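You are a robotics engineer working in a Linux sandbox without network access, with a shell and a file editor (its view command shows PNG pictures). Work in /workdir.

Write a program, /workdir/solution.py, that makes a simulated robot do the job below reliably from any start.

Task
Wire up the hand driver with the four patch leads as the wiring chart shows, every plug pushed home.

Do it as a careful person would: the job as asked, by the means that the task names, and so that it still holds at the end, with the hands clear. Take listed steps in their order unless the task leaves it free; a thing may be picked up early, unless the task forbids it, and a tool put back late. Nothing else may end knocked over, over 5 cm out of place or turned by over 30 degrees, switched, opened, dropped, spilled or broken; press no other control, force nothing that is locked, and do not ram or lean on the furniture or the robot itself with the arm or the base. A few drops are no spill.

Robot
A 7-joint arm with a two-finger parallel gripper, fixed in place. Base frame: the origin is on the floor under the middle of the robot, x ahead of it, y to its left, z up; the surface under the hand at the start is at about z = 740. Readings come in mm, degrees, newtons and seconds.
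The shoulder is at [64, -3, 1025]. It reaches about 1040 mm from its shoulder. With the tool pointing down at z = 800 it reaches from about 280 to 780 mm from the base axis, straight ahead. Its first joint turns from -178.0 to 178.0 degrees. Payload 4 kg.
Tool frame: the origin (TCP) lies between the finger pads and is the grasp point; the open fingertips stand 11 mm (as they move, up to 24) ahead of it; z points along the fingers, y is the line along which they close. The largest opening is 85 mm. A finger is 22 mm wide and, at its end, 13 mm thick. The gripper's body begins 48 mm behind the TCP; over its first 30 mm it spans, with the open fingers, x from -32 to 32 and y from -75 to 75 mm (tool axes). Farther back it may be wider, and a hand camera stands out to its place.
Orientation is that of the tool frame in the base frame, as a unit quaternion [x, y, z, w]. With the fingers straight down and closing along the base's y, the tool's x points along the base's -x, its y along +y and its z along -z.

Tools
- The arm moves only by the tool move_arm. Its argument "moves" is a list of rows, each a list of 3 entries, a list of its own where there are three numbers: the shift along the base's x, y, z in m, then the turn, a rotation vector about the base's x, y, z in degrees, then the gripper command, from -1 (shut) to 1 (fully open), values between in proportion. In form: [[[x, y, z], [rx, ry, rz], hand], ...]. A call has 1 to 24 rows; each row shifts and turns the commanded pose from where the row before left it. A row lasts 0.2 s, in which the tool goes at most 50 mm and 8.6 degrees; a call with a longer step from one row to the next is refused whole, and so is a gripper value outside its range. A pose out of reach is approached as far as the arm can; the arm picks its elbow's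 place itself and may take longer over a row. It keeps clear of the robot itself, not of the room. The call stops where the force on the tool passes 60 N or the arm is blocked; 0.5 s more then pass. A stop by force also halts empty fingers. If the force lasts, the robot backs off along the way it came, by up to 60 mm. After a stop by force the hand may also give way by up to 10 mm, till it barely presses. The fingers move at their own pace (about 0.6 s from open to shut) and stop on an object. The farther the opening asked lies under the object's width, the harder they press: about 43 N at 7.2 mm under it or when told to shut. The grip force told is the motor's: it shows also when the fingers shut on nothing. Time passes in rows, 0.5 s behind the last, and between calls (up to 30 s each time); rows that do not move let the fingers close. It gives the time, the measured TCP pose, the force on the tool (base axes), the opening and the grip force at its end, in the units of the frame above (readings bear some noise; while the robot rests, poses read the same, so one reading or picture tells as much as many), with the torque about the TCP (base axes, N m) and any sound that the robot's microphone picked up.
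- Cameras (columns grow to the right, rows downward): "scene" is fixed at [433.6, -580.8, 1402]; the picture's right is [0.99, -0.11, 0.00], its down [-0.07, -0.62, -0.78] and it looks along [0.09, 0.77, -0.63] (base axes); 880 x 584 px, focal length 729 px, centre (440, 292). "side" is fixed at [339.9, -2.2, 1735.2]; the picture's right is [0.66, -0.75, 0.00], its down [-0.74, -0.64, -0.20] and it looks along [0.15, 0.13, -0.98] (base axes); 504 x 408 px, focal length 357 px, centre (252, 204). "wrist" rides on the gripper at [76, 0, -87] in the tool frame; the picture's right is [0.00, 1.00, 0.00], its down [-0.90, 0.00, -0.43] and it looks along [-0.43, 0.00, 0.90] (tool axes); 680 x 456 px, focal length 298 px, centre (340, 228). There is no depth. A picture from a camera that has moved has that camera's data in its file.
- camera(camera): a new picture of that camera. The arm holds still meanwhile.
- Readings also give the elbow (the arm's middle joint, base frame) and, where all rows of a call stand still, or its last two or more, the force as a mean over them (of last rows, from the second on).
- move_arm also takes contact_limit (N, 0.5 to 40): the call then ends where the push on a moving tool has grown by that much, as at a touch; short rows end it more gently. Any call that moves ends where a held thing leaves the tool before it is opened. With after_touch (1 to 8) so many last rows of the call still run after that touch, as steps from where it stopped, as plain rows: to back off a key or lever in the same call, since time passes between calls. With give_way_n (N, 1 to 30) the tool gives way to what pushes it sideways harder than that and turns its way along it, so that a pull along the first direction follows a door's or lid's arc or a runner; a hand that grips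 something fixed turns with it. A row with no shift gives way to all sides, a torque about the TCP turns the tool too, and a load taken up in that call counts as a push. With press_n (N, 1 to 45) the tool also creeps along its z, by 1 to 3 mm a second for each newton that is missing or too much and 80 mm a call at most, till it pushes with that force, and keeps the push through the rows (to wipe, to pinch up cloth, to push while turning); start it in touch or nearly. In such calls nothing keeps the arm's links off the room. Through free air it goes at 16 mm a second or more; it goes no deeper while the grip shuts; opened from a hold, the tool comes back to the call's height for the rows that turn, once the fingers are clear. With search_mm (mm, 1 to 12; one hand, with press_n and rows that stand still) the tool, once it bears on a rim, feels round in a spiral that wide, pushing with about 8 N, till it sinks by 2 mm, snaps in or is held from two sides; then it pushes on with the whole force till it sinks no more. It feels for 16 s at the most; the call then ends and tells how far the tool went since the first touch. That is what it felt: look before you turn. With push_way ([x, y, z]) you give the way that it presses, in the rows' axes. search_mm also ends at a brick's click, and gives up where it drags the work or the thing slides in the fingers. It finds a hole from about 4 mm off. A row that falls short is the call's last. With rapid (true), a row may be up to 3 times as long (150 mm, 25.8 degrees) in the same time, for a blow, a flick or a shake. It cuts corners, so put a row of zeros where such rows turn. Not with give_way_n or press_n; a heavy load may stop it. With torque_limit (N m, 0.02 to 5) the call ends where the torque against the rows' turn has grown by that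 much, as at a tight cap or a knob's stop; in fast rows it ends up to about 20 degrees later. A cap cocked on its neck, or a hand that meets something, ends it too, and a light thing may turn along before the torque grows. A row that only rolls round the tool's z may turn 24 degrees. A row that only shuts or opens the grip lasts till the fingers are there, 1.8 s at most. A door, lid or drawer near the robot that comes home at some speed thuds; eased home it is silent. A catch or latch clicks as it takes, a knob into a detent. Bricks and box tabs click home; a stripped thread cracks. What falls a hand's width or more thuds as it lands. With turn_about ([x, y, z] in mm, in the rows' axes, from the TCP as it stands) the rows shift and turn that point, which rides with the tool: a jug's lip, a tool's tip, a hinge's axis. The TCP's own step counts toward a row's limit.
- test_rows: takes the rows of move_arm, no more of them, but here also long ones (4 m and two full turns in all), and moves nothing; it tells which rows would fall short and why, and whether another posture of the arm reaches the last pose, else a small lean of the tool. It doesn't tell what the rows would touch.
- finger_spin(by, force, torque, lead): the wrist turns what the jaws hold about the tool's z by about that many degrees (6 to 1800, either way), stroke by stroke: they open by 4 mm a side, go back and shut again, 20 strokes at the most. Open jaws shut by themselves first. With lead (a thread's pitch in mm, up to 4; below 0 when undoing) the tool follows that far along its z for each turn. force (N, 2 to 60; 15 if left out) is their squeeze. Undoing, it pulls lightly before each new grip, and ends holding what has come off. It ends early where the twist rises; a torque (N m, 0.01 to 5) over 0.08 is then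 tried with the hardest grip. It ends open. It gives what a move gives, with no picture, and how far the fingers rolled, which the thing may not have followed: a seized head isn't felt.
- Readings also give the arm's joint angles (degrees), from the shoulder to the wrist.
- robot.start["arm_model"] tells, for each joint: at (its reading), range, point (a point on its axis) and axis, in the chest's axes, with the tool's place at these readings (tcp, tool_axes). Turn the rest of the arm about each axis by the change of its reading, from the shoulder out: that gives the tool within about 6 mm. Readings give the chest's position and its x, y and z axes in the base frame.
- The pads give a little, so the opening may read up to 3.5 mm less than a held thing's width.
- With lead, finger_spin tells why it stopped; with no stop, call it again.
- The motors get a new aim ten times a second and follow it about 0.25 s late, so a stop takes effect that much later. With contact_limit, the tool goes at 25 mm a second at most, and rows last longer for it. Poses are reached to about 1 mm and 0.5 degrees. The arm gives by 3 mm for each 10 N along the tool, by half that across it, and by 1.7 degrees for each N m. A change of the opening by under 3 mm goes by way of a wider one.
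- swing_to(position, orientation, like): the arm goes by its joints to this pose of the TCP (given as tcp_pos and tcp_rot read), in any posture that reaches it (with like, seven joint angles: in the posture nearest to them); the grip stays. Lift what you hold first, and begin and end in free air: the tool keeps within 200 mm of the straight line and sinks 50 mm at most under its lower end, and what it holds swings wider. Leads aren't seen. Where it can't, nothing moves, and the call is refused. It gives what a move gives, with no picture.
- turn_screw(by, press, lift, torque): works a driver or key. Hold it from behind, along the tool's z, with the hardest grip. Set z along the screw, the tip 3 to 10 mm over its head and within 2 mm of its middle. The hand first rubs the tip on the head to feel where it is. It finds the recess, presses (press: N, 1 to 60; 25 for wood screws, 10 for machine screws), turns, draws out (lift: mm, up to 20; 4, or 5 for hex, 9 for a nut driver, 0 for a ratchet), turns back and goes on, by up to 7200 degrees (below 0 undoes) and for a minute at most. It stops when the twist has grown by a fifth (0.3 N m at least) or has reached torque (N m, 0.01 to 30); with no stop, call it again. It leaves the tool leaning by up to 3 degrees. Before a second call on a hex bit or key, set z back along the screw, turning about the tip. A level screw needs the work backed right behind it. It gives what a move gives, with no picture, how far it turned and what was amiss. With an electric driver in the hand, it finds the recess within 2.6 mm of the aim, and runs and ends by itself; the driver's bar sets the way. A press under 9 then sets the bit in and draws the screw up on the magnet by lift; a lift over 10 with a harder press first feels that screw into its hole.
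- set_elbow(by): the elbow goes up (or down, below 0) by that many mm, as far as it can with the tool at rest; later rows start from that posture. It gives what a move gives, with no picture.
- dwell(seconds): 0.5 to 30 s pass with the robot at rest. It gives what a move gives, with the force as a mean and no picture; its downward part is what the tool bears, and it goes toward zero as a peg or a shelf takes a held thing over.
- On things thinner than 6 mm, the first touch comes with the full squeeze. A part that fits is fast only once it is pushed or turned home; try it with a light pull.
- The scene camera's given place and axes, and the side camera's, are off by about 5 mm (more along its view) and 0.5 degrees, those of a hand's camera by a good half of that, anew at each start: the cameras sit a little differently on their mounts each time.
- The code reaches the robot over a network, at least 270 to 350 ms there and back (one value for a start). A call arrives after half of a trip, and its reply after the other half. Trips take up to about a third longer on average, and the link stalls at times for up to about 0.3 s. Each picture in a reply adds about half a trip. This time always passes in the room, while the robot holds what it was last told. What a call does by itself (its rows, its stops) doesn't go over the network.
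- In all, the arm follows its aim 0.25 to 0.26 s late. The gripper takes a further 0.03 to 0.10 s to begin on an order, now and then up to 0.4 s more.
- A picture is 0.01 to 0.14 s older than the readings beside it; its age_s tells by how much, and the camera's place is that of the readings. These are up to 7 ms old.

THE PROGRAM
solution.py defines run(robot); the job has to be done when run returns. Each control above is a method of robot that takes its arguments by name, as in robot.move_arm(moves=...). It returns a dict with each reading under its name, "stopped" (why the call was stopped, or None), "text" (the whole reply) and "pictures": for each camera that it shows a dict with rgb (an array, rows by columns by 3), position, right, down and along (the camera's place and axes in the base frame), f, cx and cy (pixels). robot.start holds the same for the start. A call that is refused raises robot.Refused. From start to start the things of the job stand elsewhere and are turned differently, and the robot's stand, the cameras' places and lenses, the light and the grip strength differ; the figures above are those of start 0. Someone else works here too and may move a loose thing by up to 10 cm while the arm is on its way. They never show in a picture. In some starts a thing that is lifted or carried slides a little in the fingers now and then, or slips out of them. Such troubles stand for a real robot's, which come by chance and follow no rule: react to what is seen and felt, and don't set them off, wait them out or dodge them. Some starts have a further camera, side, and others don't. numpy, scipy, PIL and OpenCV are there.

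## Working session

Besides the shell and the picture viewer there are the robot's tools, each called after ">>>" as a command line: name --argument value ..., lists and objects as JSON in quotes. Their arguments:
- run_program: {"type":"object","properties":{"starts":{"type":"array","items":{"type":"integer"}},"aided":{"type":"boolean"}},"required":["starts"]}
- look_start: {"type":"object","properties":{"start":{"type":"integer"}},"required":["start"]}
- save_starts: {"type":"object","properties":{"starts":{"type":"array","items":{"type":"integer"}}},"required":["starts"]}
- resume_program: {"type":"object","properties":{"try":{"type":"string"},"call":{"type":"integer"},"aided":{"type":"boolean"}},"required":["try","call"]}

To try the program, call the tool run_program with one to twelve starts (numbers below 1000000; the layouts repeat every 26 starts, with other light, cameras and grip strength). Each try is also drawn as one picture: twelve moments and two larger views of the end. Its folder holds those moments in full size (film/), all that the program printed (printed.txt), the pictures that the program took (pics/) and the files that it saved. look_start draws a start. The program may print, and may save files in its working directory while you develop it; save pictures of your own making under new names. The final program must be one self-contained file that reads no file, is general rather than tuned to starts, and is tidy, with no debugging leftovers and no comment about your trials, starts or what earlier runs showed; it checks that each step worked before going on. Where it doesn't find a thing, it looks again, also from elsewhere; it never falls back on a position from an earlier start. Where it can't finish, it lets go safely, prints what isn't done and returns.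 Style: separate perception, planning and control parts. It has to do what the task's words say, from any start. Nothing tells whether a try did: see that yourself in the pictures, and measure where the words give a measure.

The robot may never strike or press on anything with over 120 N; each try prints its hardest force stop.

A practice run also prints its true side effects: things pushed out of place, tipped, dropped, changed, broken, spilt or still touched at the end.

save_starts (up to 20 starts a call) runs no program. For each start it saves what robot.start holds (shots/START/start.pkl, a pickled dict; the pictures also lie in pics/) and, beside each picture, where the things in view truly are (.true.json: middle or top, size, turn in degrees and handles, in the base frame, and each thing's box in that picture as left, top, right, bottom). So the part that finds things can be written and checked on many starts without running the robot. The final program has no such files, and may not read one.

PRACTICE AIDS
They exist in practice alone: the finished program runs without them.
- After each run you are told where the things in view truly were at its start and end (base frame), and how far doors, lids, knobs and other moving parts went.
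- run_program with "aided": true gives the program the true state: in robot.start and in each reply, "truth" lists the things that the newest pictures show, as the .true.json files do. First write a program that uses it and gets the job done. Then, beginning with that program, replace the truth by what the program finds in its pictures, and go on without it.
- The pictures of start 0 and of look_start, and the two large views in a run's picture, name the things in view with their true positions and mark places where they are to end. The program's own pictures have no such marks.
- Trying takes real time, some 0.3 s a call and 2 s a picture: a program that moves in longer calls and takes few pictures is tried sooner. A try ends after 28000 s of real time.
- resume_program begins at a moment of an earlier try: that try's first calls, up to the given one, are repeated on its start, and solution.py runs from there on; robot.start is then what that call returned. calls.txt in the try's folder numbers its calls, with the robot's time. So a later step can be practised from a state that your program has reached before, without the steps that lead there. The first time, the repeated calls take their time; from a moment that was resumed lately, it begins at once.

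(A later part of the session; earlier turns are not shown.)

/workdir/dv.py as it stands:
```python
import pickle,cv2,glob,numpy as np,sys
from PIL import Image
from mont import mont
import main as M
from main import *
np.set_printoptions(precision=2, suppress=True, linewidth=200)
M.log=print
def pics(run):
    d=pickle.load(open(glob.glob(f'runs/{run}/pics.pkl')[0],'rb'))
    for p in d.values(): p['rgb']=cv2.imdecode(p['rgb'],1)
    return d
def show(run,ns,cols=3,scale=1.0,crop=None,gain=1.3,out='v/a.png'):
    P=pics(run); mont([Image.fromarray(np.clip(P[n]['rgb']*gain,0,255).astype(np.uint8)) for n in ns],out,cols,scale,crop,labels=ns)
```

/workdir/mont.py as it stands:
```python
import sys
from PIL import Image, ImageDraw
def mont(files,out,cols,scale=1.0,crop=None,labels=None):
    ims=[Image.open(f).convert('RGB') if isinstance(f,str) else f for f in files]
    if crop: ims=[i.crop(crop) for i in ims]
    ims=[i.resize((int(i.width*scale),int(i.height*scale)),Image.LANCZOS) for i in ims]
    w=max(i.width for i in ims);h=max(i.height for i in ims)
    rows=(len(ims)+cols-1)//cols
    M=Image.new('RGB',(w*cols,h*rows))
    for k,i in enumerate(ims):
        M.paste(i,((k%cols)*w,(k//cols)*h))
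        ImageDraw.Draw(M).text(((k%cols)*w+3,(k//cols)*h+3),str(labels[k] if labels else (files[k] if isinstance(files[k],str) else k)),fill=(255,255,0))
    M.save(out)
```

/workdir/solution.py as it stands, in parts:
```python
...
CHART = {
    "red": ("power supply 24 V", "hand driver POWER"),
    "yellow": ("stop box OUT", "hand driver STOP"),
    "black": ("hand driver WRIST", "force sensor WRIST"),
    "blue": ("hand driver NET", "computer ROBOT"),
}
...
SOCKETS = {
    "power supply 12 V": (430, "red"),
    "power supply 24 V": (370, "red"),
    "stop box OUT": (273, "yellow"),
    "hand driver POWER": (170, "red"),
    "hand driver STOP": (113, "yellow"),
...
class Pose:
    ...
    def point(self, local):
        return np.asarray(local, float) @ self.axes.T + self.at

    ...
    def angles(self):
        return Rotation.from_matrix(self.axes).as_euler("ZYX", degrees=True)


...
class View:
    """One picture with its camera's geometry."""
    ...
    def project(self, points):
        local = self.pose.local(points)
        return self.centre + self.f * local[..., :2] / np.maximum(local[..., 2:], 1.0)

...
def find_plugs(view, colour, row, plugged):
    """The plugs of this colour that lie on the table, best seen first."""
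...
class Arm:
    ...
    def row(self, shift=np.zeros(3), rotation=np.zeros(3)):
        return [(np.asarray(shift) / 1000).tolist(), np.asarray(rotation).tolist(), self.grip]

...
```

View /workdir/v/a.png

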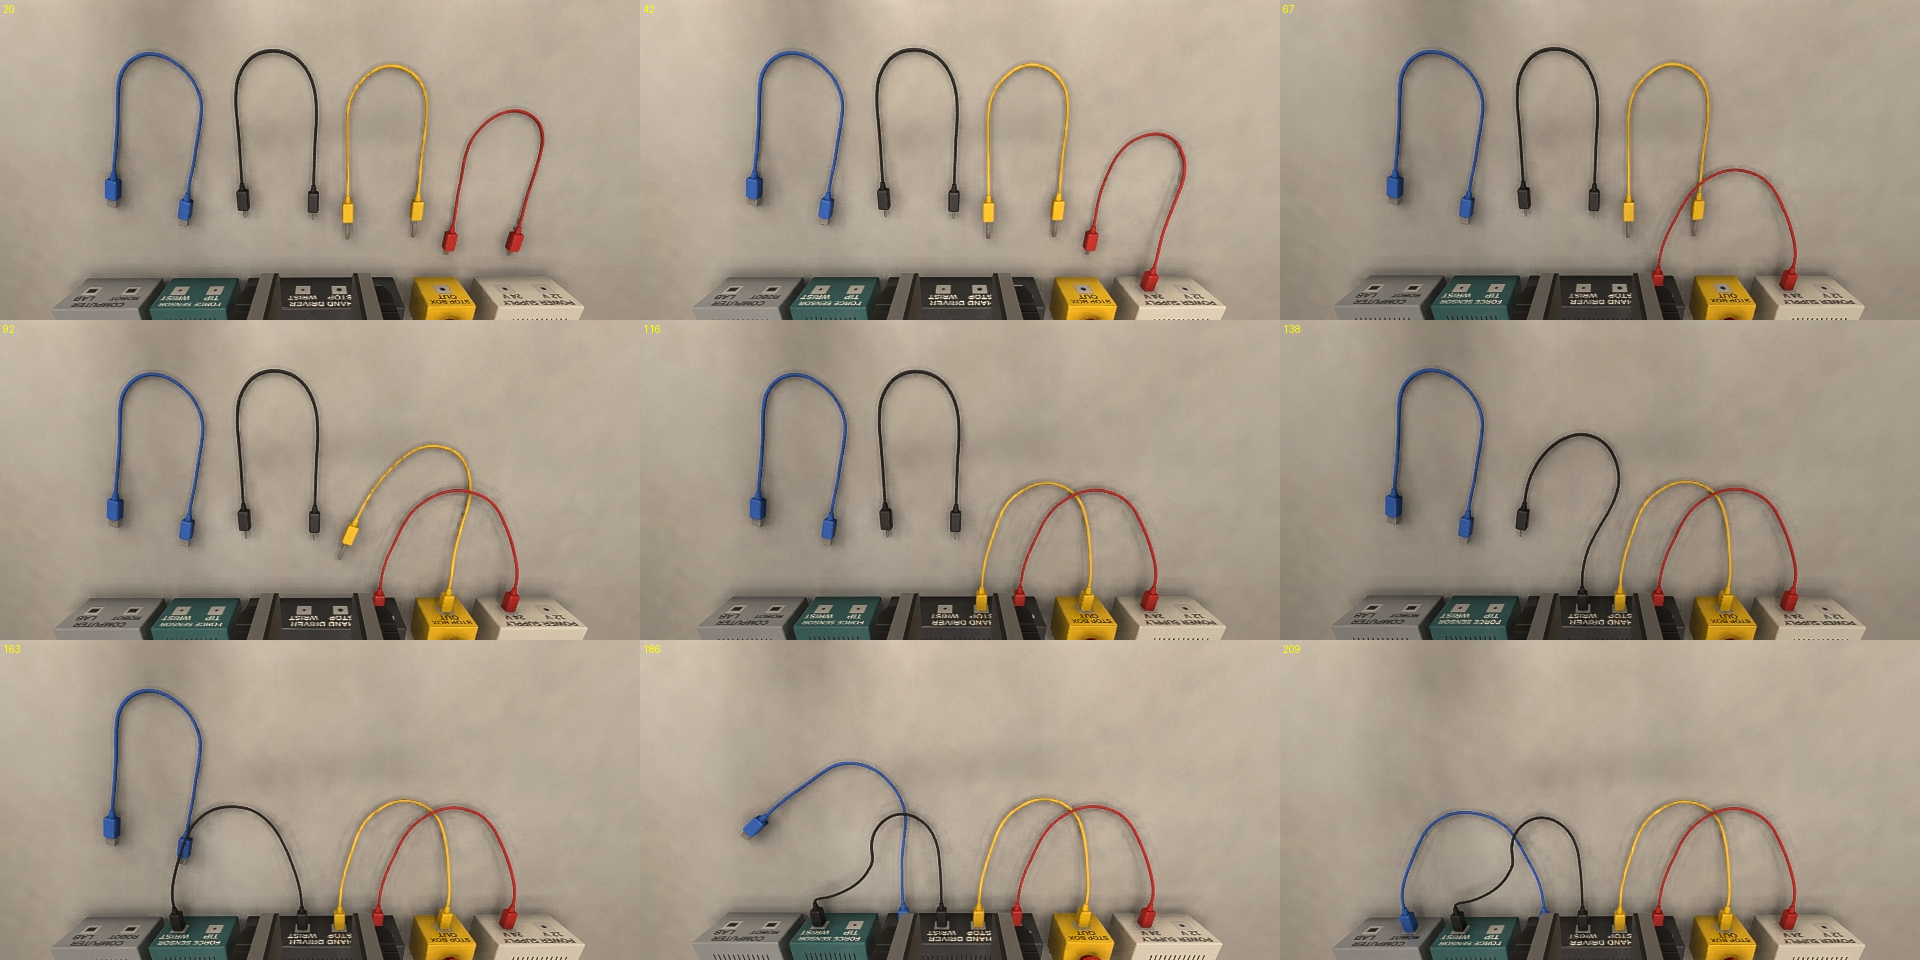

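View /workdir/v/b.png

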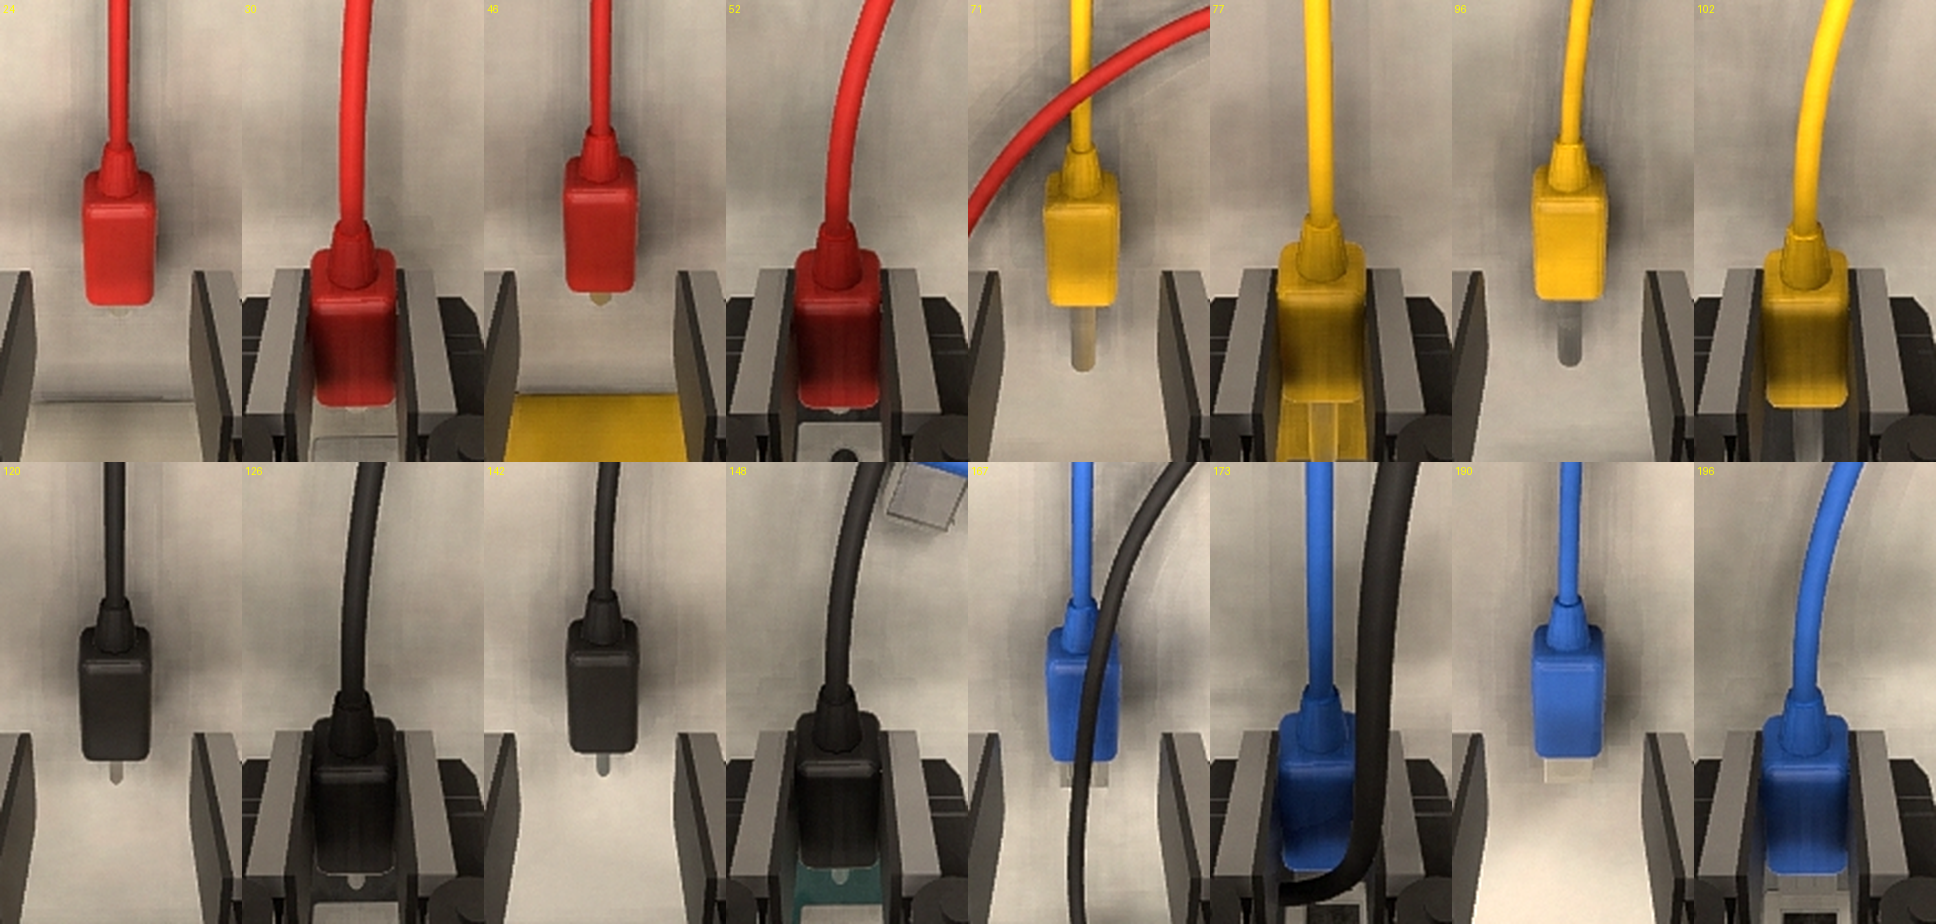

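```bash
cd /workdir; ls -l --time-style=full-iso runs/006_start25/solution.py runs/006_start25/film.png solution.py; grep -v camera runs/006_start25/trace.txt | awk 'NR<14 || (NR>95 && NR<135)' | cut -c1-170; cat > t4.py <<'E'
from dv import *
P=pics('006_start25'); ks=sorted(P)[8:][0::5]
mount=np.array([1.51,-4.91,7.49,-0.06,0.13,0.18]); row=Pose(np.array([624.24,64.14,775.47]),np.eye(3))
def elastica(a,ha,b,hb,L,wb=1.0,n=20):
    # a,b boot ends; ha,hb plug headings (rad)
    side=np.sign(np.cos(ha)*(b-a)[1]-np.sin(ha)*(b-a)[0])
    t0=ha+np.pi; t1=hb
    t1=t1+2*np.pi*np.round((t0-side*np.pi-t1)/(2*np.pi))
    def curve(t): return a+np.vstack([[0,0],np.cumsum(np.c_[np.cos(t),np.sin(t)]*L/n,0)])
    def res(t): return np.r_[(t[0]-t0)*1.41,np.diff(t),(t[-1]-t1)*1.41*wb,(curve(t)[-1]-b)*0.3]
    r=least_squares(res,np.linspace(t0,t1,n)); return curve(r.x),r.x
ims=[]
for k in (20,42,67,92,138,163,186,209):
    v=View(P[k],mount); im=cv2.resize(v.rgb[:320],None,fx=1.4,fy=1.4)
    for c,names in CHART.items():
        done=dict(zip([n for x in CHART.values() for n in x],ks))
        ends=[Pose(row.point([-15,SOCKETS[n][0],0]),np.eye(3)) for n in names if done[n]<k]
        nin=len(ends)
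        ends+=find_plugs(v,c,row,ends)
        if len(ends)!=2: print(k,c,len(ends)); continue
        C,t=elastica(ends[0].point([-25,0,0])[:2],np.radians(ends[0].angles[0]),ends[1].point([-25,0,0])[:2],np.radians(ends[1].angles[0]),360)
        s=np.linspace(0,360,21); h=lambda s:742+34*np.cos(np.clip(s/130,0,1)*np.pi/2)**2
        z=np.full(21,742.)
        if nin>0: z=np.maximum(z,h(s))
        if nin>1: z=np.maximum(z,h(360-s))
        for q in v.project(np.c_[C,z]): cv2.circle(im,tuple((q*1.4).astype(int)),2,(0,255,0),-1)
    ims.append(Image.fromarray(im[:,130:830]))
mont(ims,'v/a.png',3)
E
python3 t4.py
```

```text
-rw-r--r-- 1 agent agent 1345321 1970-01-01 00:00:00.000000000 +0000 runs/006_start25/film.png
-rw-r--r-- 1 agent agent   28484 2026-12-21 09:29:37.706014221 +0000 runs/006_start25/solution.py
-rw-r--r-- 1 agent agent   28484 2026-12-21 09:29:15.530345986 +0000 solution.py
1 move_arm 6  [419.8, 127.8, 1119.9] F [0.6, -0.4, 0.1] 85.4 [27, 9, 9, 83, -2, 88, 162]  
2 swing_to 0 {'position': [420.0, 130.0, 1120.0], 'like': [-20, 20, -50, 85, -160, -75, -30]} [419.9, 130.3, 1119.8] F [0.3, -0.2, -0.3] 85.4 [-18, 15, -50, 82, -168, -89
3 move_arm 2  [438.4, 129.3, 1099.5] F [0.0, 0.2, -1.2] 85.4 [-23, 5, -50, 95, -169, -69, -30]  
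5 move_arm 10  [599.0, -126.3, 865.1] F [0.1, 0.8, 1.0] 85.4 [-40, 38, -36, 101, -148, -30, -8]  
7 move_arm 4  [594.0, -20.1, 855.3] F [0.3, 0.2, -0.3] 85.4 [7, 32, 3, 110, -145, -20, -63]  
9 move_arm 8  [608.3, 51.2, 881.8] F [-0.2, 0.3, 0.3] 85.4 [-17, 44, -37, 83, -153, -58, 8]  
11 move_arm 5  [585.3, 129.6, 854.2] F [0.0, 0.8, -0.4] 85.4 [23, 31, 7, 115, -141, -6, -53]  
13 move_arm 5  [601.0, 233.9, 879.9] F [0.1, -0.3, 0.0] 85.4 [18, 45, -15, 72, -163, -62, -63]  
15 move_arm 8  [571.7, 319.8, 860.0] F [0.0, -0.1, 1.0] 85.4 [13, 40, -29, 98, -134, -26, -37]  
17 move_arm 5  [572.1, 382.0, 865.9] F [0.1, -0.9, 0.7] 85.4 [28, 50, -25, 70, -148, -58, -56]  
19 move_arm 9  [417.8, 145.1, 1072.5] F [-0.6, 0.5, 0.0] 29.6 [-5, 13, -34, 89, -173, -80, -30]  
21 move_arm 11  [552.7, 445.0, 842.5] F [0.6, 1.3, 0.7] 29.6 [33, 63, -30, 45, -153, -77, -55]  
23 move_arm 3  [548.3, 445.9, 797.0] F [0.1, -0.1, -0.5] 29.6 [35, 59, -25, 62, -146, -58, -65]  
128 move_arm 2  [585.3, 120.8, 796.0] F [-1.1, 0.5, -0.9] 15.8 [-4, 45, -29, 99, -137, -36, -50]  
129 move_arm 8 {'press_n': 22, 'search_mm': 3} [603.1, 121.0, 797.3] F [-7.19, 0.2, -0.08] 15.8 [-6, 49, -33, 90, -141, -44, -42] snap stopped in row 8: it sank and bears
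130 move_arm 2  [603.1, 121.0, 797.3] F [-1.17, 0.45, -0.56] 15.8 [-6, 49, -33, 90, -141, -44, -42]  
131 move_arm 3  [603.1, 121.0, 797.3] F [-0.76, 0.68, -0.38] 15.8 [-6, 49, -33, 90, -141, -44, -42]  
132 move_arm 3  [603.0, 121.0, 797.2] F [1.95, 0.3, -0.98] 15.8 [-6, 49, -33, 90, -140, -44, -42]  
133 move_arm 3  [603.0, 121.0, 797.2] F [4.36, 0.26, -1.56] 15.8 [-6, 49, -33, 90, -140, -44, -43]  
134 move_arm 2  [603.0, 121.0, 797.2] F [0.37, 0.14, -0.02] 29.6 [-6, 49, -33, 91, -140, -44, -43]  
136 move_arm 5  [589.4, 120.5, 857.4] F [-0.4, -1.1, 0.2] 29.6 [-8, 43, -37, 90, -144, -51, -40]  
137 move_arm 7  [420.1, 144.9, 1072.0] F [-1.2, -0.4, 0.0] 29.6 [-16, 17, -51, 89, -167, -81, -35]  
139 move_arm 7  [483.7, 38.7, 840.8] F [0.4, 0.1, -0.3] 29.6 [-19, 37, -36, 106, -152, -46, -43]  
141 move_arm 3  [483.3, 37.1, 799.3] F [0.7, 0.2, -0.3] 29.6 [-8, 35, -22, 119, -138, -25, -60]  
143 move_arm 4  [481.5, 37.0, 770.3] F [0.5, 0.0, -0.4] 29.6 [-5, 38, -17, 120, -134, -19, -64]  
144 move_arm 2 {'contact_limit': 4} [483.2, 37.6, 768.3] F [-0.3, -0.1, -0.8] 29.6 [-5, 38, -17, 120, -133, -19, -64]  
145 move_arm 2  [483.2, 37.7, 768.5] F [-0.02, 0.21, 0.36] 16.0 [-5, 38, -17, 120, -133, -19, -64]  
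146 move_arm 4  [474.8, 37.2, 812.9] F [0.4, 0.1, -0.4] 16.0 [-11, 33, -25, 120, -139, -26, -58]  
147 move_arm 8  [563.2, -68.4, 795.8] F [-0.2, -0.3, -0.7] 16.0 [-30, 44, -34, 104, -137, -32, -28]  
149 move_arm 4  [586.9, -67.2, 794.5] F [0.1, -0.2, 0.1] 16.0 [-30, 46, -34, 100, -138, -35, -27]  
150 move_arm 2  [586.7, -67.4, 796.2] F [-0.9, 0.4, -0.3] 16.0 [-30, 46, -34, 100, -138, -35, -27]  
151 move_arm 2  [585.7, -67.4, 796.4] F [-1.1, -0.1, -0.4] 16.0 [-30, 46, -34, 99, -138, -36, -27]  
152 move_arm 2  [585.5, -67.8, 796.8] F [-0.6, 0.8, -0.8] 16.0 [-30, 46, -34, 100, -138, -35, -27]  
153 move_arm 2  [586.9, -67.7, 796.7] F [-0.4, -0.4, 0.1] 16.0 [-30, 46, -34, 100, -138, -35, -27]  
154 move_arm 8 {'press_n': 22, 'search_mm': 3} [603.9, -67.7, 797.5] F [-7.96, 1.07, 1.87] 16.0 [-30, 49, -37, 93, -141, -42, -23] snap stopped in row 8: it sank and bear
155 move_arm 2  [603.9, -67.7, 797.5] F [-0.96, 0.48, -0.08] 16.0 [-30, 49, -37, 93, -141, -42, -23]  
156 move_arm 3  [603.8, -67.7, 797.4] F [1.93, -0.24, -0.89] 16.0 [-30, 49, -37, 93, -140, -42, -23]  
157 move_arm 3  [603.8, -67.7, 797.4] F [2.44, -0.38, -0.88] 16.0 [-30, 49, -37, 93, -140, -42, -23]  
158 move_arm 3  [603.8, -67.7, 797.4] F [4.49, -0.04, -1.63] 16.0 [-30, 49, -36, 93, -140, -42, -23]  
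159 move_arm 2  [603.8, -67.7, 797.4] F [-0.02, -0.09, -0.11] 29.3 [-30, 49, -36, 93, -140, -42, -23]  
161 move_arm 5  [590.7, -67.3, 857.7] F [0.7, -0.4, 0.3] 29.3 [-33, 44, -41, 92, -145, -49, -20]  
162 move_arm 9  [419.9, 145.7, 1072.2] F [0.5, 0.2, -1.1] 29.3 [-19, 18, -55, 89, -166, -81, -37]  
164 move_arm 8  [494.5, -46.4, 843.6] F [-0.1, 0.1, -0.4] 29.3 [-30, 38, -36, 104, -151, -48, -39]  
166 move_arm 3  [493.8, -44.1, 797.6] F [-0.5, -0.1, -0.8] 29.3 [-22, 36, -25, 117, -138, -26, -53]  
168 move_arm 4  [494.2, -45.9, 769.6] F [0.9, 0.0, -0.3] 29.3 [-19, 39, -20, 118, -133, -20, -57]  
169 move_arm 2 {'contact_limit': 4} [495.0, -44.2, 768.3] F [0.1, 0.2, -0.2] 29.3 [-18, 39, -20, 118, -133, -20, -57]  
170 move_arm 2  [495.0, -44.3, 768.4] F [0.12, -0.16, -0.08] 16.1 [-18, 39, -20, 118, -133, -20, -57]  
171 move_arm 4  [486.0, -43.5, 812.7] F [-0.3, 0.5, 0.0] 16.1 [-24, 34, -28, 118, -139, -28, -52]  
172 move_arm 8  [565.5, 63.2, 793.6] F [0.2, -2.5, -0.2] 16.1 [-8, 41, -25, 109, -129, -24, -54]  
174 move_arm 4  [585.2, 63.6, 795.0] F [-0.1, -1.5, -0.2] 16.1 [-10, 43, -28, 105, -131, -28, -51]  
175 move_arm 2  [585.2, 63.5, 795.2] F [-0.3, -0.5, -0.7] 16.1 [-10, 43, -28, 105, -131, -28, -51]  
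176 move_arm 2  [586.1, 64.6, 794.9] F [0.2, -0.5, 0.2] 16.1 [-10, 43, -28, 104, -131, -28, -51]  
```

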